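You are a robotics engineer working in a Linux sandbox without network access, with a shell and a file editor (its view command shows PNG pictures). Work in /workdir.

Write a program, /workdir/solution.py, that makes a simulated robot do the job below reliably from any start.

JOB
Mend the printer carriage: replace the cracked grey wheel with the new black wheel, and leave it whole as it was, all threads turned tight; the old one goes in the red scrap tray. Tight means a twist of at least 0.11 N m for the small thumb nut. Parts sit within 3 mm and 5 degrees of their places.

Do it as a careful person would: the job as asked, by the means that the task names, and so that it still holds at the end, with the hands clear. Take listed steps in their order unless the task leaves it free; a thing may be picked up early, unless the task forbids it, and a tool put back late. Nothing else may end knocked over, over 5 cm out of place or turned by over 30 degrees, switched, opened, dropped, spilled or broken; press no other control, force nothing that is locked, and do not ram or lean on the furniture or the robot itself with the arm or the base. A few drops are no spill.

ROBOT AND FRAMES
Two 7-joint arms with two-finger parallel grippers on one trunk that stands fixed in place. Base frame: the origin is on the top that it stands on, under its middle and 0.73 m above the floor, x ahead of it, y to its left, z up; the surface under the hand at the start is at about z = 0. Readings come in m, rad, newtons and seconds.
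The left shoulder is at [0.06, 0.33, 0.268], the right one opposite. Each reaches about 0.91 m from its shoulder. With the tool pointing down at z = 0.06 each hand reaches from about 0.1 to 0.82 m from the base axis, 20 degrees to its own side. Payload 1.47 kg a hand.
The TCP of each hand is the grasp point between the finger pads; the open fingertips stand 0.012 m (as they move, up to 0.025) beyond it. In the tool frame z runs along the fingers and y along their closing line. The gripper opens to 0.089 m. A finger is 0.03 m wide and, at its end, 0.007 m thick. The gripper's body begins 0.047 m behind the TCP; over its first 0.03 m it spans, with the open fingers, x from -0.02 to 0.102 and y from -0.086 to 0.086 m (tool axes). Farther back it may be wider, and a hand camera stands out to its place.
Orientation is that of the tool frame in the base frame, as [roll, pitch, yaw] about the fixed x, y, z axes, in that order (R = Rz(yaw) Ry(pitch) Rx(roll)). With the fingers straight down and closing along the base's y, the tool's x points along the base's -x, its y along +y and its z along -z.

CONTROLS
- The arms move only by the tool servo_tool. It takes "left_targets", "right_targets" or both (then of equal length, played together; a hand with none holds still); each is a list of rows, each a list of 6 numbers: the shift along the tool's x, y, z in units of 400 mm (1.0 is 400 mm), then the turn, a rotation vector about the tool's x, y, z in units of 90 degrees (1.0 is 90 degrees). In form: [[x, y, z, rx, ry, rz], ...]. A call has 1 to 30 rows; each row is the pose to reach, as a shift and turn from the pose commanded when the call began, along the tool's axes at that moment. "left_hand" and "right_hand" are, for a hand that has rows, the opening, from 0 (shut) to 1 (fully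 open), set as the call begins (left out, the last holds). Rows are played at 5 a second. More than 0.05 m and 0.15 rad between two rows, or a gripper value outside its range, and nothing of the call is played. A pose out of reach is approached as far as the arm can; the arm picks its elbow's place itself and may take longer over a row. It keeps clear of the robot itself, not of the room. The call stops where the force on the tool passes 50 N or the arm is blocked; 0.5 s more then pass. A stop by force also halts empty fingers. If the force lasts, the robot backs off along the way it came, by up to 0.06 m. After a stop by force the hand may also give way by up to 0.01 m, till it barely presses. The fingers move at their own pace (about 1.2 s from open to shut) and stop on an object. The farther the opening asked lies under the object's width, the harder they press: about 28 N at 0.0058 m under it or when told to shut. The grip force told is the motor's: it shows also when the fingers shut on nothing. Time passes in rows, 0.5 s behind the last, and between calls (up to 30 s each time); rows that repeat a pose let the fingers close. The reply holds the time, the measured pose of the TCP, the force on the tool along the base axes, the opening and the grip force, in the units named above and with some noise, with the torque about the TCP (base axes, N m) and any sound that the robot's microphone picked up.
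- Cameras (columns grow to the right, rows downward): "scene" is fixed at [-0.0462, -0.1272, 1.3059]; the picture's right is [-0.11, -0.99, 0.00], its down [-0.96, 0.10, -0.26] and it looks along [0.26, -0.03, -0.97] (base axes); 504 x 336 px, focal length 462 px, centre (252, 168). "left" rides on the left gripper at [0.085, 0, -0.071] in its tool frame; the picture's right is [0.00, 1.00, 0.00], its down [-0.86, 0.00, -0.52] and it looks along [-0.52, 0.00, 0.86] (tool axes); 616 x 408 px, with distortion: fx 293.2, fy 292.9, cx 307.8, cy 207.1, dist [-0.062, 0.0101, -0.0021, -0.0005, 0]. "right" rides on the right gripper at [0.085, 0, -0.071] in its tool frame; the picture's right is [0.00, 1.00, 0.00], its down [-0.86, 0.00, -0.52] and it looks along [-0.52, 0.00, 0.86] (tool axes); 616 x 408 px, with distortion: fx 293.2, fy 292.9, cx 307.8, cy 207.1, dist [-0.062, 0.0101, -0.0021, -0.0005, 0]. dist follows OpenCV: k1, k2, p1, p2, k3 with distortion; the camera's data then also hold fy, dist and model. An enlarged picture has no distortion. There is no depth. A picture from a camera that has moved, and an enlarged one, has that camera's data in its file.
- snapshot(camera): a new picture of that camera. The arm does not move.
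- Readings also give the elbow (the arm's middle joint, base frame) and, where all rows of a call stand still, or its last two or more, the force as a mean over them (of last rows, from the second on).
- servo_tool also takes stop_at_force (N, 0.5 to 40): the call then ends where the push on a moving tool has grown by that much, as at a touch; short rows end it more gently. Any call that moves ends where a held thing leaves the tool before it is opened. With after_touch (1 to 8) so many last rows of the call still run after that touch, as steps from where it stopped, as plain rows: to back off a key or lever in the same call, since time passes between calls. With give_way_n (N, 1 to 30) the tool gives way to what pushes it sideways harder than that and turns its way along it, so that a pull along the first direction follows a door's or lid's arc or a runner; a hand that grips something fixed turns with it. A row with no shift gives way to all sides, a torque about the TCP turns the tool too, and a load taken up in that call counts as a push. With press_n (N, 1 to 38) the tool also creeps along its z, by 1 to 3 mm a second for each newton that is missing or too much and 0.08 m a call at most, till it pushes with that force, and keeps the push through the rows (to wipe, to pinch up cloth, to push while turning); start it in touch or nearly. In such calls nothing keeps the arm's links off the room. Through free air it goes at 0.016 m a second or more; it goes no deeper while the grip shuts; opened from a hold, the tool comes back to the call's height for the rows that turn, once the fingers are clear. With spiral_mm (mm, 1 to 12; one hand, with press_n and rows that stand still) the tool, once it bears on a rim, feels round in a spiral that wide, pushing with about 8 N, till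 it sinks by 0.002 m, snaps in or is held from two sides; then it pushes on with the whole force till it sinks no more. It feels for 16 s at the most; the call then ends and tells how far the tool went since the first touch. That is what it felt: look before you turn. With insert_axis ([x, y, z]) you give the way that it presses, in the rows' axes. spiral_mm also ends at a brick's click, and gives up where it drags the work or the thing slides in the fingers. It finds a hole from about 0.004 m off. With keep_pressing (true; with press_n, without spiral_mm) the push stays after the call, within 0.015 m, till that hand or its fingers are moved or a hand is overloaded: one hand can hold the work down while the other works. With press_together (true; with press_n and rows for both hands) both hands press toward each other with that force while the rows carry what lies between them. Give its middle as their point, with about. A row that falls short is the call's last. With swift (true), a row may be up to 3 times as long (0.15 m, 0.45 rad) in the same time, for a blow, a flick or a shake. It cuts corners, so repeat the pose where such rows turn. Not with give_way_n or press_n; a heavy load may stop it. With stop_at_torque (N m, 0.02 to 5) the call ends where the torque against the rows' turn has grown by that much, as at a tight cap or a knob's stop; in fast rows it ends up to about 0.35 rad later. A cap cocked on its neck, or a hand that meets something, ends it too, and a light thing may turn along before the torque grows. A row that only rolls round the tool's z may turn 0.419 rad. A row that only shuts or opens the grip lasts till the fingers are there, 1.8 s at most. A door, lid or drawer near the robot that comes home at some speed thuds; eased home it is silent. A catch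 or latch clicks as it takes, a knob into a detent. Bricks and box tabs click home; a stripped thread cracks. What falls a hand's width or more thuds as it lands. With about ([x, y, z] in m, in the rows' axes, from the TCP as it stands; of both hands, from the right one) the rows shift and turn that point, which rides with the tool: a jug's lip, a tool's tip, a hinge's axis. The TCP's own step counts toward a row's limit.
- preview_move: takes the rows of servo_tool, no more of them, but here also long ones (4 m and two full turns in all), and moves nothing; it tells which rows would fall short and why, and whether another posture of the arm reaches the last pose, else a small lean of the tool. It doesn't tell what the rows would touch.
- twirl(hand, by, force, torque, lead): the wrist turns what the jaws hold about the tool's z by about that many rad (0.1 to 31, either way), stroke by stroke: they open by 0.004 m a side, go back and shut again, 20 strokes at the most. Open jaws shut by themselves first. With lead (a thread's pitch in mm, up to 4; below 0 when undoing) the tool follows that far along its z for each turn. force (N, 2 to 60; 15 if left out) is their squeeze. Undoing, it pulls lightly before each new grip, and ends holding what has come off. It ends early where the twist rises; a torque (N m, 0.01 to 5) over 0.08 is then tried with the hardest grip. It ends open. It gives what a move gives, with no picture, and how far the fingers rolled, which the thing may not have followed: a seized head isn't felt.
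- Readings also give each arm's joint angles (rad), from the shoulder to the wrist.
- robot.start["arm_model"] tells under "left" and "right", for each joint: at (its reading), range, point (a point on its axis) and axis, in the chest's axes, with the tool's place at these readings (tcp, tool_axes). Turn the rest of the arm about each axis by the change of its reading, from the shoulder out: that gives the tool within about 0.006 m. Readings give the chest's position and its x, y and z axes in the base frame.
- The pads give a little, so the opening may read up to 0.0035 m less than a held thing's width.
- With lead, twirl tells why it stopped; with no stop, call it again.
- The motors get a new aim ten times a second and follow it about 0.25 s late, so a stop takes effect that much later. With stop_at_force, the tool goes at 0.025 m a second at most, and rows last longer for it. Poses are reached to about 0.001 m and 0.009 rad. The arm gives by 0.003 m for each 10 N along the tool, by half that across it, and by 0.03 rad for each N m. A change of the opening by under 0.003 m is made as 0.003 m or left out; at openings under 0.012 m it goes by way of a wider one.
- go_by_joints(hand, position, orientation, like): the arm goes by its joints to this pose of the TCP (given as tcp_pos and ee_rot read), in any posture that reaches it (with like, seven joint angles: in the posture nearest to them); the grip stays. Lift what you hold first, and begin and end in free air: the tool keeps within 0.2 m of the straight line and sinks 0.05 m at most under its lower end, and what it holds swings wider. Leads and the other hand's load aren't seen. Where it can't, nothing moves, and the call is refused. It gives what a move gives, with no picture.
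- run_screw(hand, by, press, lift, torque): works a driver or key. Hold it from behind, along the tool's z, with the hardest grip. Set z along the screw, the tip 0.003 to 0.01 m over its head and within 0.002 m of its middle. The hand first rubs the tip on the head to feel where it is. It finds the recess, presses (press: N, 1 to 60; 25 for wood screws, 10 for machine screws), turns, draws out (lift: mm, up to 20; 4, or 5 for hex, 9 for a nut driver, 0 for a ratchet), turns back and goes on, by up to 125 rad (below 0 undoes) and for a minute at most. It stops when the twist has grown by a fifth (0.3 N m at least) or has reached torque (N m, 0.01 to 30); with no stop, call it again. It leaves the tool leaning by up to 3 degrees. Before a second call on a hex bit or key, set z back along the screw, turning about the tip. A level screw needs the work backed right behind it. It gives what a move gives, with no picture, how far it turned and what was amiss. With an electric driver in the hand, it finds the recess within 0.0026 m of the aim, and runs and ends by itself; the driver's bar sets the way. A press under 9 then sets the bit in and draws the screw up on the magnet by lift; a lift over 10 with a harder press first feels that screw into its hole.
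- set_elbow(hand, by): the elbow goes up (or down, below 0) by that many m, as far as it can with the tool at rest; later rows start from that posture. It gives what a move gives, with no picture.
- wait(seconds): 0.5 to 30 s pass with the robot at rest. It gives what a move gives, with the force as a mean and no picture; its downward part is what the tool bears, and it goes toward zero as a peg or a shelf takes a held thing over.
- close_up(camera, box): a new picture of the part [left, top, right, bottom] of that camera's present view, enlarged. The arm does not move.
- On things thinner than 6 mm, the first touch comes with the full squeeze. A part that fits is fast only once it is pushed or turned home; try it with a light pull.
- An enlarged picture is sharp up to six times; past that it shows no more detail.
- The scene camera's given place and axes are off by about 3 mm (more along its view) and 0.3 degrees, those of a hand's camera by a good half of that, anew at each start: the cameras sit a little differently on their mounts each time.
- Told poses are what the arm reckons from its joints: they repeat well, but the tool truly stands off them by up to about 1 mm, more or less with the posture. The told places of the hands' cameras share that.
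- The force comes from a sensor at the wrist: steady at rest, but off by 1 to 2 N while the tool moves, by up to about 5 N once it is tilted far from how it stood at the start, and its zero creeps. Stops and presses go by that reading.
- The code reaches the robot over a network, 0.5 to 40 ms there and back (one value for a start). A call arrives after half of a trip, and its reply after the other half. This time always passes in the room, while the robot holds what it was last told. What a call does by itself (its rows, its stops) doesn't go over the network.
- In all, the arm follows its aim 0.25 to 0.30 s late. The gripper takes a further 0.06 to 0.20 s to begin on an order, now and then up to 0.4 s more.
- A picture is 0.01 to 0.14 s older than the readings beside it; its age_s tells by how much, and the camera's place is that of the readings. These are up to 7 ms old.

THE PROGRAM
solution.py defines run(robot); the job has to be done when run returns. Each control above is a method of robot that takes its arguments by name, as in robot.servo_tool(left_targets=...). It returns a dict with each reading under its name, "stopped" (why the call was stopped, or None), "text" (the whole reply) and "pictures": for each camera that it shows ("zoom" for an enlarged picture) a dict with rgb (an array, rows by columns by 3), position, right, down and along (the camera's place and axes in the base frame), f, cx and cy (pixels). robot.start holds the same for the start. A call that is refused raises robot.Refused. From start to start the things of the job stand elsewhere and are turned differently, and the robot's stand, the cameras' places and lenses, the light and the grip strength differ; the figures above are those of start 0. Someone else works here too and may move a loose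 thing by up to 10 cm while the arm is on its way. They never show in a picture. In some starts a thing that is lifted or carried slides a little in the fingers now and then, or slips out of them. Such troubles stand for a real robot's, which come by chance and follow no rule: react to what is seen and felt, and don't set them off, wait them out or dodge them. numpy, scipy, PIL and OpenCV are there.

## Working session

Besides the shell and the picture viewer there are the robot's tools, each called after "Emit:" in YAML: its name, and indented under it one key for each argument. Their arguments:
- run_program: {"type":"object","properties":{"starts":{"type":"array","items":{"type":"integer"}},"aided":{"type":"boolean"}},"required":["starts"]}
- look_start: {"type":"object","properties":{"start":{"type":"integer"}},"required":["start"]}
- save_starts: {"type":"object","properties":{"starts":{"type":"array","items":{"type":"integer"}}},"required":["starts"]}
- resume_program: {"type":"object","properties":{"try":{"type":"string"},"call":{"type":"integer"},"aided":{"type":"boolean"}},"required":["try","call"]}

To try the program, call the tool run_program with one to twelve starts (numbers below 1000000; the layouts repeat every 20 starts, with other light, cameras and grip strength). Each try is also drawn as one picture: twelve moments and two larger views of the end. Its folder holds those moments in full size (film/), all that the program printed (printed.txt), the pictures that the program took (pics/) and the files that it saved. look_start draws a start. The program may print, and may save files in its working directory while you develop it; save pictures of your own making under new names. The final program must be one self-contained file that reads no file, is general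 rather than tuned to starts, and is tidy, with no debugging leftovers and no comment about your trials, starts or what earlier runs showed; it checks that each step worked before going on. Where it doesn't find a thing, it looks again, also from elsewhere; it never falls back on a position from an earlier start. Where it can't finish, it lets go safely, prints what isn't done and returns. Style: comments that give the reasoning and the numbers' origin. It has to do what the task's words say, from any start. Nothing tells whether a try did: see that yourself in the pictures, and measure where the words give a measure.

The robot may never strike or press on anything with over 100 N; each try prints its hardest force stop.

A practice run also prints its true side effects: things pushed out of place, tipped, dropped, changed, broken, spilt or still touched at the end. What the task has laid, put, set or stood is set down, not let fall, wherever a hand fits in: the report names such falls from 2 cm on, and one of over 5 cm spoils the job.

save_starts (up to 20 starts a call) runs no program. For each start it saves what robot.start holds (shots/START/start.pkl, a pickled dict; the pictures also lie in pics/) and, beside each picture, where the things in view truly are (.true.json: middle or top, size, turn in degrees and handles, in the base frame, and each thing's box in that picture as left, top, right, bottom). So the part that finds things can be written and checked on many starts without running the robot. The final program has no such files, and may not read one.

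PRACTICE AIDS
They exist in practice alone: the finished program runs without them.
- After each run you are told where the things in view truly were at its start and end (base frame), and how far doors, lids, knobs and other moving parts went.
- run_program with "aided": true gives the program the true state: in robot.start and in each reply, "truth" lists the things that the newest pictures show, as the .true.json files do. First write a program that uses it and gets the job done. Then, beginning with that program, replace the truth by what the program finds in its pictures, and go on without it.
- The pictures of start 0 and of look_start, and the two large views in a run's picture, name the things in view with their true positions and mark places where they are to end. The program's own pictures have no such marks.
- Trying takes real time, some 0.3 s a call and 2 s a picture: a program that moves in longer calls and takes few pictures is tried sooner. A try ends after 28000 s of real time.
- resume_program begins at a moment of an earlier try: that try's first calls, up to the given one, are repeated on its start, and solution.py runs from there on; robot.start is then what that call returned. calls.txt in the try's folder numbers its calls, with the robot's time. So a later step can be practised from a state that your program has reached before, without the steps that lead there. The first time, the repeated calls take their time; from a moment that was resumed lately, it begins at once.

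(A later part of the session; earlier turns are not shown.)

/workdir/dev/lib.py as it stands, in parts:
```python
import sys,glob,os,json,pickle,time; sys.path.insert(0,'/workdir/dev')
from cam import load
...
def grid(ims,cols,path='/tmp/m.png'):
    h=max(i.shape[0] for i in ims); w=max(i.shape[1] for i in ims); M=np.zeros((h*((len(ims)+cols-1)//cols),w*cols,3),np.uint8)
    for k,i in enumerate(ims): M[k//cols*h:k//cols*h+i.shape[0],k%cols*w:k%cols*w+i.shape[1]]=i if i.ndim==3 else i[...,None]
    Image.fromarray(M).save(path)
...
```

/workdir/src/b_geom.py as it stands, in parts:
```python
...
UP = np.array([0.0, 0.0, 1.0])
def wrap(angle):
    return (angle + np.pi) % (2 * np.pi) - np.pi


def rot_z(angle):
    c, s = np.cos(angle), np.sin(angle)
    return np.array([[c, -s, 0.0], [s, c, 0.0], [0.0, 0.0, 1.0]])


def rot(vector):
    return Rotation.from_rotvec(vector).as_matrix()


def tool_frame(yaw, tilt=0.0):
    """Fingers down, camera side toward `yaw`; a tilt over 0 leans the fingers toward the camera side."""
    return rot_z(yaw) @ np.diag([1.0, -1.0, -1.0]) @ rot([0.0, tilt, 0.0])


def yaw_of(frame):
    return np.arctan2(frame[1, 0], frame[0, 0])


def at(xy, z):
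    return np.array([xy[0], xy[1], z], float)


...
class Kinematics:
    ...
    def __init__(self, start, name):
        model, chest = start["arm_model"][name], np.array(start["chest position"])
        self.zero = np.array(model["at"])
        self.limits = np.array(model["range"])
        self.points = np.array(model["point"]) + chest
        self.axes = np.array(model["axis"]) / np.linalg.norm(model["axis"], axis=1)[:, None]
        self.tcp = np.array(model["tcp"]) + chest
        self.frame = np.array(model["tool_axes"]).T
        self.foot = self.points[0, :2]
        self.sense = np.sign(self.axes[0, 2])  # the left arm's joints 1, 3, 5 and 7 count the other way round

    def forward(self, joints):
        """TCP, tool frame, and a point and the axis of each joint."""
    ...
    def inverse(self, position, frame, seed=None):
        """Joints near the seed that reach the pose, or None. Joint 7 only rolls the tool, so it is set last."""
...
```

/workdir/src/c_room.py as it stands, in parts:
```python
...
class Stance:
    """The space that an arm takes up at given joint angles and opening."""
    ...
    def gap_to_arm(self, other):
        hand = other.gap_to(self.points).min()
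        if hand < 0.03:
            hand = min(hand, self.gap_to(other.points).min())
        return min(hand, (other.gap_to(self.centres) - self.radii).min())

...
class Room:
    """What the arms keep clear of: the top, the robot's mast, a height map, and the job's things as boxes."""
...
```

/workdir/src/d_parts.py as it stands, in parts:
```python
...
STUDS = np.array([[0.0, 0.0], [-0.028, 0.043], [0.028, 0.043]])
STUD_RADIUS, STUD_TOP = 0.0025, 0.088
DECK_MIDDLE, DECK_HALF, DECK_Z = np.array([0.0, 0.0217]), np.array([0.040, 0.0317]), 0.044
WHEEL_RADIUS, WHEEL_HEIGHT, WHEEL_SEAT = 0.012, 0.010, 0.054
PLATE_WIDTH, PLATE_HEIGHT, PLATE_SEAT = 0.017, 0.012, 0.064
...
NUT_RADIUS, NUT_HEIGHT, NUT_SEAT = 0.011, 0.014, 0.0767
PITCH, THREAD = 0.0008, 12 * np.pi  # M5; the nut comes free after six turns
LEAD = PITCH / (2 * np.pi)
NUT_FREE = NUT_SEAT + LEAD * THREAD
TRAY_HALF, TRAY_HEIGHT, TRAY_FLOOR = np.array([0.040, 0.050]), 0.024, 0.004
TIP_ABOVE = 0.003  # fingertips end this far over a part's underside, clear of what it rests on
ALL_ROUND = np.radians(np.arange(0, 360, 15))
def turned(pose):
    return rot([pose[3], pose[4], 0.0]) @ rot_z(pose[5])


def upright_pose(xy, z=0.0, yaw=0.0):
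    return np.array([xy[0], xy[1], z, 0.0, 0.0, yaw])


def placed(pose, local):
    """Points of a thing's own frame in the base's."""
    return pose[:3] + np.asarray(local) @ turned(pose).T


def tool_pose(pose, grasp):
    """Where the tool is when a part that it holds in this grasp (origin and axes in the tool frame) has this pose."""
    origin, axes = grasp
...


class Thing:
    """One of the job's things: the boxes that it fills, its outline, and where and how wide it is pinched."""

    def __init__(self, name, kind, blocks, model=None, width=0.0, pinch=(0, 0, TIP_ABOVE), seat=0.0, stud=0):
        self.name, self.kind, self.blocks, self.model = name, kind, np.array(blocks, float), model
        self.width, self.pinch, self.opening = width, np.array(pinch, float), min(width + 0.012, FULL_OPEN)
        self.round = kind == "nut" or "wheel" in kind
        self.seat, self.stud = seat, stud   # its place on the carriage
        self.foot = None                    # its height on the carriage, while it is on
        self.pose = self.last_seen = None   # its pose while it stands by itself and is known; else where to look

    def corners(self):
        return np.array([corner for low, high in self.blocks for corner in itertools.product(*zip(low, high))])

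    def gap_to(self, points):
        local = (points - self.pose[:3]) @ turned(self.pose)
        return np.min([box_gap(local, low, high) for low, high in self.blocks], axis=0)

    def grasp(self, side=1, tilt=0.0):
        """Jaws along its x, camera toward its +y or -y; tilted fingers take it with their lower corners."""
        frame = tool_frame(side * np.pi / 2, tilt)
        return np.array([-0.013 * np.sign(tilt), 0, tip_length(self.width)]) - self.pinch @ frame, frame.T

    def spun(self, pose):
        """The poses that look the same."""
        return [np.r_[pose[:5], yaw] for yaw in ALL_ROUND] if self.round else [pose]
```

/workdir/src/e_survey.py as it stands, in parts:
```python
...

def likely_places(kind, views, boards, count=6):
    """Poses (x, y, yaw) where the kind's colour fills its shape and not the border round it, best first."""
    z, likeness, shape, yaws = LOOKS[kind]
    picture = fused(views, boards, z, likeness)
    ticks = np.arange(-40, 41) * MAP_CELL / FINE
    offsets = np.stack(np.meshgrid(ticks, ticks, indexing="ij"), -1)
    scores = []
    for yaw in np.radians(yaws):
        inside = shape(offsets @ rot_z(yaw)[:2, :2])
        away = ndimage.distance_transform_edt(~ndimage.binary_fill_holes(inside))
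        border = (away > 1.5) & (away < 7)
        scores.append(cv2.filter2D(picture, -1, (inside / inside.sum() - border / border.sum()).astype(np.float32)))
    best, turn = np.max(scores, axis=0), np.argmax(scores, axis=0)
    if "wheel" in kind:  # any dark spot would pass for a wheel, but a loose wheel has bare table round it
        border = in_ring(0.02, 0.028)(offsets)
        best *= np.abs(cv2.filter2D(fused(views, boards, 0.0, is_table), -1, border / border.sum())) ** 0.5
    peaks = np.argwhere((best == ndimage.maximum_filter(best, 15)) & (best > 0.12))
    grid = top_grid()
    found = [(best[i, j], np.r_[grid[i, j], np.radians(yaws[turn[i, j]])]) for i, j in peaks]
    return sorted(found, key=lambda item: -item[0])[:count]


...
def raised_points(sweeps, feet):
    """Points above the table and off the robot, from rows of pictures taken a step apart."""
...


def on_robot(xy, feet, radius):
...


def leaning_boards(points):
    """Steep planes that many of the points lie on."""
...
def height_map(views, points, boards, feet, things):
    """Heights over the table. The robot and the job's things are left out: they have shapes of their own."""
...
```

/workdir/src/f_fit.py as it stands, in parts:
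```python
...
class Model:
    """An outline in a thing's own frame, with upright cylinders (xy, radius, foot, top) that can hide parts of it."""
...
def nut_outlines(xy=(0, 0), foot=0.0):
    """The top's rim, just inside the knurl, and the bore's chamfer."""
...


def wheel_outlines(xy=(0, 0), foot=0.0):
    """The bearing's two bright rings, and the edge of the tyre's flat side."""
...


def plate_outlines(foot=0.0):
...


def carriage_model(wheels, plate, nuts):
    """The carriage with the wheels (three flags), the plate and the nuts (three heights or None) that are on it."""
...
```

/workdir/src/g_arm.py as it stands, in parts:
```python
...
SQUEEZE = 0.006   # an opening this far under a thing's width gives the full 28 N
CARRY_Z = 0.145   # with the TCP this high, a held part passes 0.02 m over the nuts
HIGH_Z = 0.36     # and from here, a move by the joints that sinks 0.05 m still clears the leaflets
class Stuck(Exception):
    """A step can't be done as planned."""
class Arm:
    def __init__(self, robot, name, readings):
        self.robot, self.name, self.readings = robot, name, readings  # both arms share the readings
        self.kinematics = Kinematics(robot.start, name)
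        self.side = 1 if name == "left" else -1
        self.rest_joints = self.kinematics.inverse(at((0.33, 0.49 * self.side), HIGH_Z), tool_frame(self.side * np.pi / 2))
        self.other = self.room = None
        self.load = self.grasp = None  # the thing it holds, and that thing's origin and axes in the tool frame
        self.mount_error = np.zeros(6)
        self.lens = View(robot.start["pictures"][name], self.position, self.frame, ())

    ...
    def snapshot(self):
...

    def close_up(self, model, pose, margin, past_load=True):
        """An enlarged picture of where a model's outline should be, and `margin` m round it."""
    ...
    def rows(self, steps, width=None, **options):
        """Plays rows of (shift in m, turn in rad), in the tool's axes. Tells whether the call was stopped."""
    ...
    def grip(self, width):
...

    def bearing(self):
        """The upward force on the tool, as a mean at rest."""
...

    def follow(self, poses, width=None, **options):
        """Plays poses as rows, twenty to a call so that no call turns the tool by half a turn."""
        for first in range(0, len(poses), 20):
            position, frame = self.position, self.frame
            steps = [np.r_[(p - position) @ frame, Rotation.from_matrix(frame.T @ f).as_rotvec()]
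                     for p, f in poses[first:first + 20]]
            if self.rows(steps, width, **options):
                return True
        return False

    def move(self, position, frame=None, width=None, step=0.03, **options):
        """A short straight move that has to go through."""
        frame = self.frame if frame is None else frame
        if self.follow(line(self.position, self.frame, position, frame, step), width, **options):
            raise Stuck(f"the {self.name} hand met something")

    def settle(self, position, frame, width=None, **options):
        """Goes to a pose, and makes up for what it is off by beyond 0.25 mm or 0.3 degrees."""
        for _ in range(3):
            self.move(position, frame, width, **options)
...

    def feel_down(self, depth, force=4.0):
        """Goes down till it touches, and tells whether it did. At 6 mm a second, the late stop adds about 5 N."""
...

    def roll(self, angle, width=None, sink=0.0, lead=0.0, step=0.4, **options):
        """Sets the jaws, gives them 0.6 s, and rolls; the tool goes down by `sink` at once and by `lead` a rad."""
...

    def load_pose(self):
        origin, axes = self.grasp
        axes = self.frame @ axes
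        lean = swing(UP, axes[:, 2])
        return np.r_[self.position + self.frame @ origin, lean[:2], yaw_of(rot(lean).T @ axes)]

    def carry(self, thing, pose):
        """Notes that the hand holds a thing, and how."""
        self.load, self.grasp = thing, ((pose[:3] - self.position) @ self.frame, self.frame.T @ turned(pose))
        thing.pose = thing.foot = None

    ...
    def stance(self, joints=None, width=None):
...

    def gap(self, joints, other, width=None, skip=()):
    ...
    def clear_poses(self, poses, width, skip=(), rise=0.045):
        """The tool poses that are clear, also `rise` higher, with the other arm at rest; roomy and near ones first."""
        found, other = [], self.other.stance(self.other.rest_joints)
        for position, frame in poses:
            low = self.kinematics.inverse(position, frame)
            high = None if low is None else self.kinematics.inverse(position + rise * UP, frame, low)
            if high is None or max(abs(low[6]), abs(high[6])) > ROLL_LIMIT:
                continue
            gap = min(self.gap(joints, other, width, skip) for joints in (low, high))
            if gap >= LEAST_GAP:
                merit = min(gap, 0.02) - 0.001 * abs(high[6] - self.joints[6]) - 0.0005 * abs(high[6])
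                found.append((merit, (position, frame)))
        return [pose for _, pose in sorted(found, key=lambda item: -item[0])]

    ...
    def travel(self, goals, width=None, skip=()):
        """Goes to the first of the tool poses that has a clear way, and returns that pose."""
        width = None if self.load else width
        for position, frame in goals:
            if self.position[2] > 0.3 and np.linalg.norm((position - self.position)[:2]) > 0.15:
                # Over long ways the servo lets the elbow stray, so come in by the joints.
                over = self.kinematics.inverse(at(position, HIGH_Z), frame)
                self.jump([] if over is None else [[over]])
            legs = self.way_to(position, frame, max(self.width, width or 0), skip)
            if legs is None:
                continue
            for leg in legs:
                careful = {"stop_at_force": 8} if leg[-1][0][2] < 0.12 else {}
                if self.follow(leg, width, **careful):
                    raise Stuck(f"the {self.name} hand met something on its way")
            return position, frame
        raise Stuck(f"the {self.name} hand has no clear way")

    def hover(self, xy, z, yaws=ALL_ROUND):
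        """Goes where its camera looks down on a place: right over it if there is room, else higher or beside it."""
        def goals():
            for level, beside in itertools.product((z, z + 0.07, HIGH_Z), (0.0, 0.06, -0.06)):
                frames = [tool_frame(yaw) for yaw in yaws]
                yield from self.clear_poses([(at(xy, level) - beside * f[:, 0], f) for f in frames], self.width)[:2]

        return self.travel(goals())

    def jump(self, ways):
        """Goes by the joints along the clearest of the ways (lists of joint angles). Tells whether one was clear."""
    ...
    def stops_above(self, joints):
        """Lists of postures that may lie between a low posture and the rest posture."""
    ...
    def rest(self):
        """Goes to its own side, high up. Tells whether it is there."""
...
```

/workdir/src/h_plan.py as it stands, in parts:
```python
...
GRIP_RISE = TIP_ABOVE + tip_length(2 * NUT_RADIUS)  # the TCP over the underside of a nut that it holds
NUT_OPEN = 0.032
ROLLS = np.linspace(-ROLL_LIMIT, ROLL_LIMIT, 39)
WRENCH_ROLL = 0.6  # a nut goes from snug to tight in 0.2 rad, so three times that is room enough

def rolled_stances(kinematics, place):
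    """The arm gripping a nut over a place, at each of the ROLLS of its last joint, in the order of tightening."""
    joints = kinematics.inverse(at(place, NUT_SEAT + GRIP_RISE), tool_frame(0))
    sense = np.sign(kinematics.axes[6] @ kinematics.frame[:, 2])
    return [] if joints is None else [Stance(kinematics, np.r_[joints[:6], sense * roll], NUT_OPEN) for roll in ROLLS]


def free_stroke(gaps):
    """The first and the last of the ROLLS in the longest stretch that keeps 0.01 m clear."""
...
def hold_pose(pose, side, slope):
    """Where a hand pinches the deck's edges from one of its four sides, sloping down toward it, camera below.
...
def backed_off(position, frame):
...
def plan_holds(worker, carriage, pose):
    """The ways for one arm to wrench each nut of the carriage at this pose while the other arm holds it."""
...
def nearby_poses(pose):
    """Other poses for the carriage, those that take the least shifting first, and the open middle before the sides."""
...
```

```bash
cd /workdir; python - <<'EOF'
def sub(path, old, new):
    s=open(path).read(); assert s.count(old)==1,(path,old,s.count(old)); open(path,'w').write(s.replace(old,new))
sub('src/e_survey.py','''    """Poses (x, y, yaw) where the kind's colour fills its shape and not the border round it, best first."""''','''    """Scores and poses where the kind's colour fills its shape and not the border round it, best first."""''')
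sub('src/e_survey.py','''np.r_[grid[i, j], np.radians(yaws[turn[i, j]])])''','''upright_pose(grid[i, j], 0.0, np.radians(yaws[turn[i, j]])))''')
sub('src/e_survey.py','def likely_places(kind, views, boards, count=6):','def likely_places(kind, views, boards):')
sub('src/e_survey.py','return sorted(found, key=lambda item: -item[0])[:count]','return sorted(found, key=lambda item: -item[0])')
sub('src/g_arm.py','''"""The tool poses that are clear, also `rise` higher, with''','''"""The tool poses that are clear, also `rise` farther back, with''')
sub('src/g_arm.py','self.kinematics.inverse(position + rise * UP, frame, low)','self.kinematics.inverse(position - rise * frame[:, 2], frame, low)')
sub('src/g_arm.py','''        self.mount_error = np.zeros(6)
''','''        self.mount_error, self.table_z, self.calibrated = np.zeros(6), 0.0, False
''')
sub('src/g_arm.py','''"""Goes to the first of the tool poses that has a clear way, and returns that pose."""''','''"""Goes to the first of the tool poses that has a clear way. Tells whether there was one."""''')
sub('src/g_arm.py','''            return position, frame
        raise Stuck(f"the {self.name} hand has no clear way")

    def hover(self, xy, z, yaws=ALL_ROUND):
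        """Goes where its camera looks down on a place: right over it if there is room, else higher or beside it."""
        def goals():
            for level, beside in itertools.product((z, z + 0.07, HIGH_Z), (0.0, 0.06, -0.06)):
                frames = [tool_frame(yaw) for yaw in yaws]
                yield from self.clear_poses([(at(xy, level) - beside * f[:, 0], f) for f in frames], self.width)[:2]

        return self.travel(goals())
''','''            return True
        return False

    def hover(self, xy, z, yaws=ALL_ROUND):
        """Goes where its camera looks down on a place: right over it if there is room, else beside it or higher."""
        def goals():
            for level, beside in itertools.product((z, (z + HIGH_Z) / 2, HIGH_Z), (0.0, 0.08, -0.05)):
                poses = [(at(xy, level) - beside * frame[:, 0], frame) for frame in map(tool_frame, yaws)]
                yield from self.clear_poses(poses, FULL_OPEN, rise=0.0)[:2]

        return self.travel(goals(), FULL_OPEN)
''')
sub('src/g_arm.py','''((pose[:3] - self.position) @ self.frame, self.frame.T @ turned(pose))''','''grasp_of(pose, self.position, self.frame)''')
sub('src/d_parts.py','''class Thing:''','''def grasp_of(pose, position, frame):
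    return (pose[:3] - position) @ frame, frame.T @ turned(pose)


def same_place(a, b, distance, angle):
    return np.linalg.norm(a[:2] - b[:2]) < distance and abs(wrap(a[5] - b[5])) < angle


class Thing:''')
sub('src/h_plan.py','''def rolled_stances(kinematics, place):
    """The arm gripping a nut over a place, at each of the ROLLS of its last joint, in the order of tightening."""
    joints = kinematics.inverse(at(place, NUT_SEAT + GRIP_RISE), tool_frame(0))
    sense = np.sign(kinematics.axes[6] @ kinematics.frame[:, 2])
    return [] if joints is None else [Stance(kinematics, np.r_[joints[:6], sense * roll], NUT_OPEN) for roll in ROLLS]
''','''def rolled_stances(kinematics, place, seed=None):
    """The arm gripping a nut over a place, at each of the ROLLS of its last joint, in the order of tightening."""
    joints = kinematics.inverse(at(place, NUT_SEAT + GRIP_RISE), tool_frame(0), seed)
    if joints is None:
        return []
    return [Stance(kinematics, np.r_[joints[:6], kinematics.roll_sense * roll], NUT_OPEN) for roll in ROLLS]
''')
sub('src/b_geom.py','''count the other way round
''','''count the other way round
        self.roll_sense = np.sign(self.axes[6] @ self.frame[:, 2])
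''')
EOF
cat > src/i_bench.py <<'EOF'

# ----------------------------------------------------------------------------
# The bench: what is where, and how a hand gets to it
# ----------------------------------------------------------------------------

SEEN = 0.5  # share of an outline that has to lie on edges; shadows and glare take some of it


def disc(radius, height):
    return [((-radius, -radius, 0), (radius, radius, height))]


def tray_blocks():
    (x, y), z, wall = TRAY_HALF, TRAY_HEIGHT, 0.003
    return [((-x, -y, 0), (x, y, 0)), ((-x, -y, 0), (wall - x, y, z)), ((x - wall, -y, 0), (x, y, z)),
            ((-x, -y, 0), (x, wall - y, z)), ((-x, y - wall, 0), (x, y, z))]


class Bench:
    def __init__(self, robot):
        readings = dict(robot.start)
        left, right = self.arms = [Arm(robot, name, readings) for name in ("left", "right")]
        left.other, right.other, self.arm = right, left, right  # self.arm is the one at work
        self.feet = np.array([arm.kinematics.foot for arm in self.arms])
        # The carriage is pinched by its deck, between the nozzle and the two wheels that stand flush with its edges.
        self.carriage = Thing("carriage", "carriage", [((-0.040, -0.040, 0), (0.040, 0.055, 0.096))],
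                              width=2 * DECK_HALF[0], pinch=(0, 0.006, DECK_Z - 0.004))
        self.tray = Thing("scrap tray", "tray", tray_blocks())
        # The plate is pinched by the T's stem, with the fingers just short of its bar.
        self.plate = Thing("back plate", "plate", [((-0.0085, -0.0085, 0), (0.0085, 0.0345, PLATE_HEIGHT)),
                                                   ((-0.037, 0.0345, 0), (0.037, 0.0515, PLATE_HEIGHT))],
                           Model(plate_outlines()), PLATE_WIDTH, (0, 0.016, TIP_ABOVE), PLATE_SEAT)
        self.nuts = [Thing(f"thumb nut {stud + 1}", "nut", disc(NUT_RADIUS, NUT_HEIGHT), Model(nut_outlines()),
                           2 * NUT_RADIUS, seat=NUT_SEAT, stud=stud) for stud in range(3)]
        self.old, self.new = (Thing(kind, kind, disc(WHEEL_RADIUS, WHEEL_HEIGHT), Model(wheel_outlines()),
                                    2 * WHEEL_RADIUS, seat=WHEEL_SEAT) for kind in ("grey wheel", "black wheel"))
        for part in (self.old, self.plate, *self.nuts):
            part.foot = part.seat
        self.things = [self.carriage, self.tray, self.new, self.old, self.plate, *self.nuts]
        self.boards, self.surveys = [], 0
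        self.set_room(np.zeros(MAP_SHAPE[:2]))

    def set_room(self, heights):
        self.room = self.arms[0].room = self.arms[1].room = Room(heights, self.things)

    def employ(self, arm):
        """Makes an arm the one at work, with the other one out of its way."""
        if not arm.other.rest() and not (arm.rest() and arm.other.rest()):
            raise Stuck(f"the {arm.other.name} arm can't get out of the way")
        self.arm = arm

    def missing(self):
        return [thing for thing in self.things
                if thing.pose is None and thing.foot is None and not any(arm.load is thing for arm in self.arms)]

    def on_stud(self, part, foot=None):
        """A part's pose on the carriage."""
        pose = self.carriage.pose
        return np.r_[placed(pose, at(STUDS[part.stud], part.foot if foot is None else foot)), pose[3:]]

    # ---- seeing

    def carriage_models(self):
        """Its outline with the parts that are on it; then also with the missing ones, which may have fallen back on."""
        for fallen in [[]] + [[part] for part in self.missing() if part.seat]:
            feet = {part: part.seat if part in fallen else part.foot for part in self.things}
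            wheels = [stud != self.old.stud or bool(feet[self.old] or feet[self.new]) for stud in range(3)]
            yield carriage_model(wheels, bool(feet[self.plate]), [feet[nut] for nut in self.nuts])

    def see(self, thing, guess):
        """Looks for a thing up to 0.012 m from a pose, and sets or clears its pose. Returns the picture."""
        arm, thing.pose, thing.last_seen = self.arm, None, guess[:2]
        if thing is self.tray:  # it has no sharp edges, and there is room to spare in it
            view = arm.snapshot()
            thing.pose = next((pose for score, pose in likely_places("tray", [view], self.boards)
                               if score > 0.35 and same_place(pose, guess, 0.04, np.inf)), None)
            return view
        models = [thing.model]
        if thing is self.carriage:
            models, guess = list(self.carriage_models()), upright_pose(guess, arm.table_z, guess[5])
        view, turn = arm.close_up(models[0], guess, 0.016), 0.0 if thing.round else 0.3
        fits = [(*fit(view, model, guess, (0.01, 0.01, 0, 0, 0, turn), 0.012, turn), model) for model in models]
        pose, support, thing.model = max(fits, key=lambda item: item[1])
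        if support > SEEN:
            thing.pose = pose
        return view

    def see_on_stud(self, part):
        """Looks whether a part is on its stud, and how high. The carriage has to be in view."""
        view = self.arm.close_up(part.model, self.on_stud(part, part.seat), 0.012)
        fits = [fit(view, part.model, self.on_stud(part, part.seat + up), (0.0001, 0.0001, 0.003, 0, 0, 0))
                for up in np.arange(0, 0.006, 0.001)]
        pose, support = max(fits, key=lambda item: item[1])
        part.foot = pose[2] - self.carriage.pose[2] if support > SEEN else None

    def see_in_hand(self):
        """Finds how the load sits in the fingers now: it can only have slid along the pads and turned between them."""
        arm, part = self.arm, self.arm.load
        guess, (origin, axes) = arm.load_pose(), arm.grasp
        view, pinch = arm.close_up(part.model, guess, 0.008, past_load=False), origin + axes @ part.pinch
        free, best = (0.003, 0.003, 0.001, 0.05, 0.05, 0.0 if part.round else 0.02), (guess, 0.0)
        for lean, drop in itertools.product((0.0, 0.15, -0.15, 0.3, -0.3), (0.0, 0.003, 0.006)):
            turn = rot([0, lean, 0])
            trial = arm.load_pose((pinch + turn @ (origin - pinch) + [0, 0, drop], turn @ axes))
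            best = max(best, fit(view, part.model, trial, free, 0.004), key=lambda item: item[1])
            if best[1] > 0.8:
                break
        if best[1] > SEEN:
            arm.carry(part, best[0])
        return best[1] > SEEN

    # ---- finding

    def hover(self, xy, z, yaws=ALL_ROUND):
        """Brings a camera over a place: that of the arm at work if it gets there."""
        for arm in (self.arm, self.arm.other):
            self.employ(arm)
            if arm.hover(xy, z, yaws):
                return True
        return False

    def try_places(self, thing, views):
        """Takes a close look at the likeliest places of a thing in some pictures, till it is found."""
        kind = "open carriage" if thing is self.carriage and self.plate.foot is None else thing.kind
        others = [other for other in self.things if other.pose is not None and other is not self.tray]
        places = [pose for _, pose in likely_places(kind, views, self.boards)
                  if not on_robot(pose[None, :2], self.feet, 0.07)[0]
                  and all(other.gap_to(at(pose, 0.005)[None])[0] > 0 for other in others)]
        for pose in places[:6]:
            if self.tray.pose is not None and self.tray.gap_to(pose[None, :3])[0] < 0.001:
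                pose[2] = TRAY_FLOOR
            if self.hover(pose, 0.2):
                self.see(thing, pose)
                if thing.pose is not None:
                    return
        thing.last_seen = places[0][:2] if places else None

    def survey(self):
        """Each hand takes a row of pictures over its half of the bench; each survey takes another row."""
        x, sweeps = (0.33, 0.40, 0.27)[self.surveys % 3], []
        self.surveys += 1
        for arm in self.arms:
            self.employ(arm)
            if not arm.rest():
                raise Stuck(f"the {arm.name} arm can't get to its side of the bench")
            sweeps.append([])
            for y in np.linspace(0.49, 0.04, 8):
                arm.move(at((x, y * arm.side), HIGH_Z), tool_frame(arm.side * np.pi / 2), step=0.04)
                sweeps[-1].append(arm.snapshot())
        views, points = sweeps[0] + sweeps[1], raised_points(sweeps, self.feet)
        self.boards = leaning_boards(points)
        self.set_room(height_map(views, points, self.boards, self.feet, self.things))
        for thing in self.missing():
            self.try_places(thing, views)
        self.set_room(height_map(views, points, self.boards, self.feet, self.things))

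    def find(self, thing):
        """Finds a thing that has been moved or dropped: on its stud, round where it last was, then anywhere."""
        arm = self.arm
        if thing in self.missing() and thing.seat and thing.last_seen is not None:
            self.look_at_carriage()
            if np.linalg.norm(self.on_stud(thing, 0)[:2] - thing.last_seen) < 0.03:
                self.see_on_stud(thing)
        if thing in self.missing() and thing.last_seen is not None:
            near, views = thing.last_seen, []
            for quarter in range(3):  # from three sides, since the fingers and the carriage hide some of the table
                yaws = yaw_of(self.arm.frame) + (np.radians([100, -100, 60, -60]) if quarter else ALL_ROUND)
                if self.hover(near, 0.3, yaws):
                    views.append(self.arm.snapshot())
            if views:
                self.try_places(thing, views)
        for _ in range(2):
            if thing in self.missing():
                self.survey()
        self.employ(arm)
        if thing in self.missing():
            raise Stuck(f"the {thing.name} is nowhere to be seen")

    # ---- getting there

    def approach(self, thing, poses, width):
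        """Looks at a thing from near the first of poses() that has a clear way; returns that tool pose, corrected.

        If the thing isn't where it was, it is found again, and the poses are worked out anew.
        """
        for _ in range(4):
            self.find(thing) if thing.pose is None else None
            arm, planned = self.arm, thing.pose
            for position, frame in poses():
                spots = [position - 0.06 * frame[:, 2]]
                if thing in (self.carriage, self.tray):  # big things have to lie clear of the fingers in the picture
                    middle = placed(planned, at(DECK_MIDDLE * (thing is self.carriage), 0))
                    spots = [at(middle - beside * frame[:, 0], z) for z in (0.17, 0.21) for beside in (0.03, 0.0)]
                if arm.travel([(spot, frame) for spot in spots], width):
                    break
            else:
                raise Stuck(f"the {arm.name} hand can't get at the {thing.name}")
            self.see(thing, planned)
            if thing is self.tray and thing.pose is not None:
                thing.pose[5] = planned[5] + wrap(2 * (thing.pose[5] - planned[5])) / 2  # its two ends are alike
            if thing.pose is not None and same_place(thing.pose, planned, 0.006, 0.12):
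                return tool_pose(thing.pose, grasp_of(planned, position, frame))
        raise Stuck(f"the {thing.name} doesn't stay where it is seen")

    def look_at_carriage(self):
        def poses():
            middle = placed(self.carriage.pose, at(DECK_MIDDLE, 0.17))
            return self.arm.clear_poses([(middle, tool_frame(yaw)) for yaw in ALL_ROUND], self.arm.width, rise=0.0)

        self.approach(self.carriage, poses, self.arm.width)

    def come_down(self, position, frame, thing, back=0.04):
        """To a pose at a thing: by a checked way to `back` behind it, and then along the fingers, gently."""
        arm, behind = self.arm, position - back * frame[:, 2]
        if not arm.travel([(behind, frame)], skip=[thing]):
            raise Stuck(f"the {arm.name} hand has no clear way down to the {thing.name}")
        arm.move(position - min(back, 0.004) * frame[:, 2], frame, stop_at_force=8)
        arm.settle(position, frame, stop_at_force=8)

    def calibrate(self):
        """Finds how the working arm's camera sits on its mount, from looks at the carriage at four rolls."""
        arm, carriage = self.arm, self.carriage
        if arm.calibrated:
            return
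        self.look_at_carriage()
        middle, first = placed(carriage.pose, at(DECK_MIDDLE, 0)), carriage.pose
        stances = rolled_stances(arm.kinematics, middle, arm.joints)
        views, poses = [], []
        # Two of the looks are from higher up and steeper, which tells a shift of the camera from a turn.
        for index, z, beside in ((3, 0.21, 0.07), (3, 0.15, 0), (13, 0.15, 0), (25, 0.15, 0), (35, 0.15, 0), (35, 0.21, 0.07)):
            frames = [stances[k].frame for k in (index, index + 3 * np.sign(19 - index))] if stances else []
            if arm.travel([(at(middle, z + up) - beside * f[:, 0], f) for up in (0, 0.05) for f in frames], FULL_OPEN):
                views.append(self.see(carriage, carriage.pose))
                if carriage.pose is None or not same_place(carriage.pose, first, 0.01, 0.04):
                    raise Stuck("the carriage was moved")
                poses.append(carriage.pose)
        if len(views) < 3:
            raise Stuck(f"the {arm.name} hand has no room to look at the carriage from all sides")
        arm.mount_error, pose = calibrate(views, carriage.model, poses)
        arm.table_z, arm.calibrated = pose[2], True
        self.see(carriage, pose)
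EOF
cat > src/j_job.py <<'EOF'

# ----------------------------------------------------------------------------
# The job. Each step begins from the state that the bench is in, so a step that failed can be run again.
# ----------------------------------------------------------------------------

TILTS = np.radians([15, -15, 25, -25, 35, -35])
RUN_GRIP, RUN_OPEN = 0.020, 0.028  # short jaw moves for running a nut; they still squeeze it with 20 N
TIGHT = 0.165  # N m: half as much again as the 0.11 asked for


class Job(Bench):
    def __init__(self, robot):
        super().__init__(robot)
        self.worker = None   # the arm that takes the carriage apart
        self.holding = None  # the plan by which the other arm is at the carriage
        self.home = None     # where the carriage stood before it was touched
        self.loose, self.tight = [], []

    def steps(self):
        """(what it is for, how it is done), in the order of the leaflet's assembly, backward and then forward."""
        steps = [("find the carriage, the new wheel and the tray", self.find_all), ("break the nuts loose", self.loosen)]
        steps += [(f"take off the {part.name}", functools.partial(self.take_off, part)) for part in (*self.nuts, self.plate)]
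        steps += [("tell the cracked wheel from the others", self.pick_out_old), ("scrap the cracked wheel", self.scrap)]
        steps += [(f"put on the {part.name}", functools.partial(self.put_on, part)) for part in (self.new, self.plate, *self.nuts)]
        return steps + [("turn the nuts tight", self.tighten), ("put the carriage back in its place", self.go_home),
                        ("see that the cracked wheel is in the tray", self.scrap)]

    def find_all(self):
        for arm in self.arms:
            arm.move(at(arm.position, max(arm.position[2], HIGH_Z)))
        for _ in range(3):
            self.survey()
            if not self.missing():
                return
        raise Stuck(f"the {self.missing()[0].name} is nowhere to be seen")

    # ---- picking up and setting down

    def grasps(self, arm, thing, pose, sides=(1, -1), tilt=0.0):
        """The clear tool poses for taking a thing at a pose; its neighbours on the carriage leave room all round."""
        poses = [tool_pose(p, thing.grasp(side, tilt)) for p in thing.spun(pose) for side in sides[:1 if thing.round else 2]]
        return arm.clear_poses(poses, thing.opening, [thing, self.carriage] if pose[2] > 0.04 else [thing])

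    def grab(self, thing, pose):
        arm = self.arm
        arm.grip(thing.width - SQUEEZE)
        if not -0.004 < arm.width - thing.width < 0.003:
            raise Stuck(f"the fingers didn't shut on the {thing.name}")
        # The jaws have drawn it to their middle.
        origin, axes = grasp_of(pose, arm.position, arm.frame)
        arm.carry(thing, arm.load_pose((origin - [0, (origin + axes @ thing.pinch)[1], 0], axes)))

    def pick_up(self, thing, sides=(1, -1), tilts=(0.0,)):
        def poses():
            return (pose for tilt in tilts for pose in self.grasps(self.arm, thing, thing.pose, sides, tilt))

        position, frame = self.approach(thing, poses, thing.opening)
        self.come_down(position, frame, thing, 0.035)
        self.grab(thing, thing.pose)
        self.arm.move(position + 0.01 * UP - 0.03 * frame[:, 2])

    def fetch(self, thing, arm, sides=(1, -1)):
        """Gets a thing from the table into an arm's upright hand; by way of a better place if it lies awkwardly."""
        self.find(thing)
        if thing.pose is not None and not self.grasps(arm, thing, thing.pose, sides):
            for tilt, helper in itertools.product((0.0, *TILTS), (arm, arm.other)):
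                if self.grasps(helper, thing, thing.pose, tilt=tilt):
                    self.employ(helper)
                    self.pick_up(thing, tilts=(tilt, 0.0, *TILTS))
                    self.park(arm, sides)
                    break
        self.employ(arm)
        if thing.pose is not None:
            self.pick_up(thing, sides)

    def set_down(self, xy, level, thing=None):
        """Lowers the load, level, till it bears on what is at this height; lets go, and draws back."""
        arm, part = self.arm, self.arm.load
        margin = 0.004 if self.see_in_hand() else 0.015
        position, frame = tool_pose(upright_pose(xy, level + margin, arm.load_pose()[5]), arm.grasp)
        arm.move(position, frame, stop_at_force=6)
        if not arm.feel_down(margin + 0.005):
            raise Stuck(f"there is nothing to bear the {part.name}")
        pose, arm.load = arm.load_pose(), None
        part.pose = upright_pose(pose, np.clip(pose[2], level - 0.0015, level + 0.0015), pose[5])
        arm.grip(part.opening)
        arm.move(arm.position - 0.04 * arm.frame[:, 2])

    def park(self, taker=None, sides=(1, -1)):
        """Sets the load down on bare table near the carriage, where `taker` can pick it up again."""
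        arm, part = self.arm, self.arm.load
        middle = (part.corners().min(0) + part.corners().max(0)) / 2 * [1, 1, 0]
        radius = np.linalg.norm((part.corners() - middle)[:, :2], axis=1).max()
        spots = np.array([(x, y, 0.008) for x in np.arange(0.12, 0.6, 0.02) for y in np.arange(-0.44, 0.45, 0.02)])
        # The open fingers reach 0.032 m from their middle, and need to pass by the neighbours.
        spots = spots[(self.room.gap_to(spots) > radius + 0.032) & ~on_robot(spots[:, :2], self.feet, radius + 0.12)]
        near = arm.position if self.carriage.pose is None else self.carriage.pose
        spots = spots[np.argsort(np.linalg.norm(spots[:, :2] - near[:2], axis=1) + 0.3 * np.abs(spots[:, 0] - 0.3))]

        def goals():
            for spot in spots[:60]:
                poses = [upright_pose(spot - rot_z(yaw) @ middle, 0.0, yaw) for yaw in ALL_ROUND]
                for position, frame in arm.clear_poses([tool_pose(p, arm.grasp) for p in poses], part.opening)[:3]:
                    pose = upright_pose(position + frame @ arm.grasp[0], 0.0, yaw_of(frame @ arm.grasp[1]))
                    if self.grasps(taker or arm, part, pose, sides):
                        yield position + 0.035 * UP, frame

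        if not arm.travel(goals()):
            raise Stuck(f"there is no free place for the {part.name}")
        self.set_down(arm.load_pose(), 0.0)

    # ---- the carriage as a whole

    def carrier_for(self, target):
        """(arm, side of the grasp) that can carry the carriage straight to a pose, or None."""
        carriage, start = self.carriage, self.carriage.pose
        way = [start + np.r_[(target - start)[:5], wrap(target[5] - start[5])] * k for k in np.linspace(0, 1, 6)]
        shell = np.array(list(itertools.product(*(np.linspace(a, b, 5) for a, b in zip(*carriage.blocks[0])))))
        gaps = [self.room.gap_to(placed(pose, shell), [carriage]).min() for pose in way]
        if min(gaps) < min(0.01, gaps[0], gaps[-1]) - 0.002 or on_robot(target[None, :2], self.feet, 0.1)[0] and gaps[-1] < 0.01:
            return None
        for arm, side in itertools.product((self.arm, self.arm.other), (1, -1)):
            poses = [tool_pose(pose, carriage.grasp(side)) for pose in way]
            if len(arm.clear_poses(poses, FULL_OPEN, [carriage], 0.07)) == len(poses):
                rolls = [arm.kinematics.inverse(*pose)[6] for pose in poses]
                if np.ptp(rolls) < np.pi:
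                    return arm, side
        return None

    def shift(self, target, arm, side):
        """Carries the carriage to a pose, 0.003 m over the table."""
        carriage, before = self.carriage, self.carriage.pose
        self.employ(arm)
        self.calibrate()
        position, frame = self.approach(carriage, lambda: [tool_pose(carriage.pose, carriage.grasp(side))], FULL_OPEN)
        if not same_place(carriage.pose, before, 0.015, 0.15):
            raise Stuck("the carriage was moved")
        self.home = carriage.pose if self.home is None else self.home
        self.come_down(position, frame, carriage, 0.06)
        self.grab(carriage, carriage.pose)
        arm.move(position + 0.004 * UP)
        position, frame = tool_pose(upright_pose(target, arm.table_z + 0.004, target[5]), arm.grasp)
        arm.move(position, frame, step=0.01, stop_at_force=8)
        self.let_go()

    def go_home(self):
        self.find(self.carriage)
        if not same_place(self.carriage.pose, self.home, 0.015, 0.2):
            carrier = self.carrier_for(self.home)
            if carrier is None:
                raise Stuck("the way back is not clear")
            self.shift(self.home, *carrier)
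            self.look_at_carriage()
            if not same_place(self.carriage.pose, self.home, 0.015, 0.2):
                raise Stuck("the carriage didn't get there")

    def plans(self, pose):
        """Plans for holding the carriage at a pose. An arm that also gets at the wheel and the tray is the better worker."""
        plans = []
        for arm in self.arms:
            bonus = 0.002 * arm.calibrated + 0.002 * sum(
                arm.kinematics.inverse(at(thing.pose, GRIP_RISE), tool_frame(0)) is not None
                for thing in (self.new, self.tray) if thing.pose is not None)
            plans += [(plan.merit + bonus, plan) for plan in plan_holds(arm, self.carriage, pose)]
        return [plan for _, plan in sorted(plans, key=lambda item: -item[0])]

    def make_room(self):
        """Shifts the carriage to the nearest pose at which both hands get at it, with room to spare."""
        for pose in nearby_poses(self.carriage.pose):
            clear = self.room.gap_to(placed(pose, self.carriage.corners()), [self.carriage]).min() > 0.015
            carrier = self.carrier_for(pose) if clear else None
            if carrier and any(plan.gap > 0.007 for plan in self.plans(pose)):
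                return self.shift(pose, *carrier)
        raise Stuck("there is no place where both hands get at the carriage")

    def hold(self):
        """One hand pinches the deck: alone, the carriage spins at 0.05 N m, well under what a tight nut takes."""
        self.look_at_carriage()
        plans = self.plans(self.carriage.pose)
        if not plans:
            self.make_room()
            self.look_at_carriage()
            plans = self.plans(self.carriage.pose)
        planned = self.carriage.pose
        for plan in plans:
            worker, holder = plan.worker, plan.worker.other
            self.employ(worker)
            self.calibrate()
            holder.grip(FULL_OPEN)
            if worker.rest() and holder.jump([stops[::-1] + [plan.before] for stops in holder.stops_above(plan.before)]):
                break
        else:
            raise Stuck("no hand has a clear way to hold the carriage")
        self.holding, self.worker = plan, worker
        self.over_nut(self.nuts[0], 0.0)
        if not same_place(self.carriage.pose, planned, 0.008, 0.08):
            raise Stuck("the carriage was moved")
        self.home = self.carriage.pose if self.home is None else self.home
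        position, frame, width = hold_pose(self.carriage.pose, plan.side, plan.slope)
        holder.settle(backed_off(position, frame), frame, stop_at_force=8)
        holder.settle(position, frame, stop_at_force=6)
        holder.grip(width - SQUEEZE)
        if not -0.004 < holder.width - width < 0.003:
            raise Stuck("the fingers didn't shut on the deck")

    def let_go(self):
        """Brings the hands clear: empty jaws open and draw back, and a hand at the deck goes to rest."""
        arm = self.arm
        if arm.load is self.carriage:
            arm.feel_down(0.008)
            pose, arm.load = arm.load_pose(), None
            self.carriage.pose = upright_pose(pose, arm.table_z, pose[5])
        if arm.position[2] < CARRY_Z - 0.01:
            if not arm.load and arm.width < FULL_OPEN - 0.002:
                arm.grip(arm.width + 0.012 if arm.width > 0.04 else max(arm.width, 0.034))
            arm.move(arm.position - 0.02 * arm.frame[:, 2])
            arm.move(at(arm.position, max(arm.position[2], CARRY_Z)))
        if self.holding:
            holder = self.holding.worker.other
            if not holder.other.rest():
                holder.other.move(at(holder.other.position, 0.3))
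            holder.grip(FULL_OPEN)
            holder.move(*holder.kinematics.forward(self.holding.before)[:2], step=0.012)
            self.holding = None
            self.employ(holder.other)

    # ---- nuts

    def over_nut(self, nut, roll):
        """The pose for wrenching a nut, `roll` from the middle of the room that the holding hand leaves."""
        def poses():
            yaw = self.carriage.pose[5] + self.holding.yaws[nut.stud] - roll
            return [(self.on_stud(nut)[:3] + GRIP_RISE * UP, tool_frame(yaw))]

        return self.approach(self.carriage, poses, NUT_OPEN)

    def twirl(self, by, force, torque):
        return self.arm.call("twirl", hand=self.arm.name, by=by, force=force, torque=torque,
                             lead=float(np.copysign(1000 * PITCH, by)))["text"]

    def loosen(self):
        self.hold()
        for nut in (nut for nut in self.nuts if nut not in self.loose):
            position, frame = self.over_nut(nut, WRENCH_ROLL / 2)
            self.come_down(position, frame, self.carriage)
            for _ in range(4):
                self.twirl(-0.5, 60, 0.5)
                self.arm.settle(position, frame, NUT_OPEN)
                # The fingers may have slipped round a nut that stayed tight; a loose one turns with 0.02 N m.
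                self.arm.grip(RUN_GRIP)
                stiff = self.arm.roll(-0.5, step=0.1, stop_at_torque=0.06)
                self.arm.grip(NUT_OPEN)
                if not stiff:
                    self.loose.append(nut)
                    break
                self.arm.settle(position, frame)
            else:
                raise Stuck(f"the {nut.name} doesn't come loose")
        self.let_go()

    def tighten(self):
        self.hold()
        for nut in (nut for nut in self.nuts if nut not in self.tight):
            position, frame = self.over_nut(nut, -WRENCH_ROLL / 2)
            self.come_down(position, frame, self.carriage)
            for _ in range(16):  # over a turn, in case the running ended early
                if "rose to the torque asked for" in self.twirl(0.5, 15, TIGHT):
                    self.tight.append(nut)
                    break
                self.arm.settle(position, frame, NUT_OPEN)
            else:
                raise Stuck(f"the {nut.name} doesn't get tight")
        self.let_go()

    def free_rolls(self, nut, seed=None):
        """The working arm's stances over a nut, and the first and last of those that it can roll through."""
        stances, other = rolled_stances(self.arm.kinematics, self.on_stud(nut, 0), seed), self.arm.other.stance()
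        first, last = free_stroke([min(self.room.gap(s, [self.carriage]), s.gap_to_arm(other)) for s in stances])
        if ROLLS[last] - ROLLS[first] < 1.0:
            raise Stuck(f"there is no room to turn the {nut.name}")
        return stances, first, last

    def mid_stroke(self, nut, foot):
        """Tool poses on a nut, from the middle of its free roll outward."""
        stances, first, last = self.free_rolls(nut)
        order = sorted(range(first, last + 1, 3), key=lambda k: abs(2 * k - first - last))
        return [(self.on_stud(nut, foot)[:3] + GRIP_RISE * UP, stances[k].frame) for k in order]

    def run_nut(self, nut, angle, sink, step=0.4, **options):
        """Runs the nut between the jaws along its thread, in strokes as long as the wrist allows; ends gripping it.

        Each stroke presses down by `sink`, which makes the carriage stand firmer. Tells whether one was stopped.
        """
        arm, sense = self.arm, np.sign(angle)
        _, first, last = self.free_rolls(nut, arm.joints)
        now, (begin, end) = arm.joints[6] * arm.kinematics.roll_sense, ROLLS[[first, last]][::int(sense)]
        angle, pressed = abs(angle), 0.0
        while angle > 0.05:
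            if (end - now) * sense < min(angle, 0.5):
                back = min(abs(end - begin), angle) - (end - now) * sense
                if arm.roll(-sense * back, RUN_OPEN, -pressed):
                    raise Stuck(f"the {arm.name} hand met something")
                now, pressed = now - sense * back, 0.0
            turn = min(angle, (end - now) * sense, 26 * step)
            if arm.roll(sense * turn, RUN_GRIP, sink - pressed, LEAD, step, **options):
                return True
            now, angle, pressed = now + sense * turn, angle - turn, sink
            nut.foot = float(np.clip(nut.foot - sense * turn * LEAD, NUT_SEAT, NUT_FREE))
        return False

    def unscrew(self, nut):
        arm = self.arm
        position, frame = self.approach(self.carriage, lambda: self.mid_stroke(nut, nut.foot), NUT_OPEN)
        self.come_down(position, frame, self.carriage)
        empty, angle = arm.bearing(), (NUT_FREE - nut.foot) / LEAD + 3.0
        for _ in range(4):
            if self.run_nut(nut, -angle, 0.0004):
                raise Stuck(f"the {arm.name} hand met something")
            # Pulled up, a nut that is still on its thread tips the 3 N carriage; a free one weighs 0.4 N.
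            arm.rows([[0, 0, -0.002, 0, 0, 0]])
            free = arm.bearing() > empty - 1.1
            if free:
                self.grab(nut, upright_pose(arm.position, arm.position[2] - GRIP_RISE))
                return self.draw_off(empty)
            arm.rows([[0, 0, 0.0016, 0, 0, 0]])
            angle = 2 * np.pi
        raise Stuck(f"the {nut.name} doesn't come off its thread")

    def screw_down(self, nut):
        """Runs a nut down till it is snug. The jaws are round it."""
        # Where the thread takes hold is known to 2 rad or so; from there on, slow rows keep the late stop small.
        self.run_nut(nut, (nut.foot - NUT_SEAT) / LEAD - 3.0, 0.0004) if nut.foot > NUT_SEAT + 3.5 * LEAD else None
        self.run_nut(nut, 12.0, 0.0012, 0.1, stop_at_torque=0.04)
        self.arm.grip(NUT_OPEN)

    # ---- parts off and on

    def draw_off(self, empty):
        """Lifts the load off its stud, and makes sure that the carriage stays behind."""
        arm = self.arm
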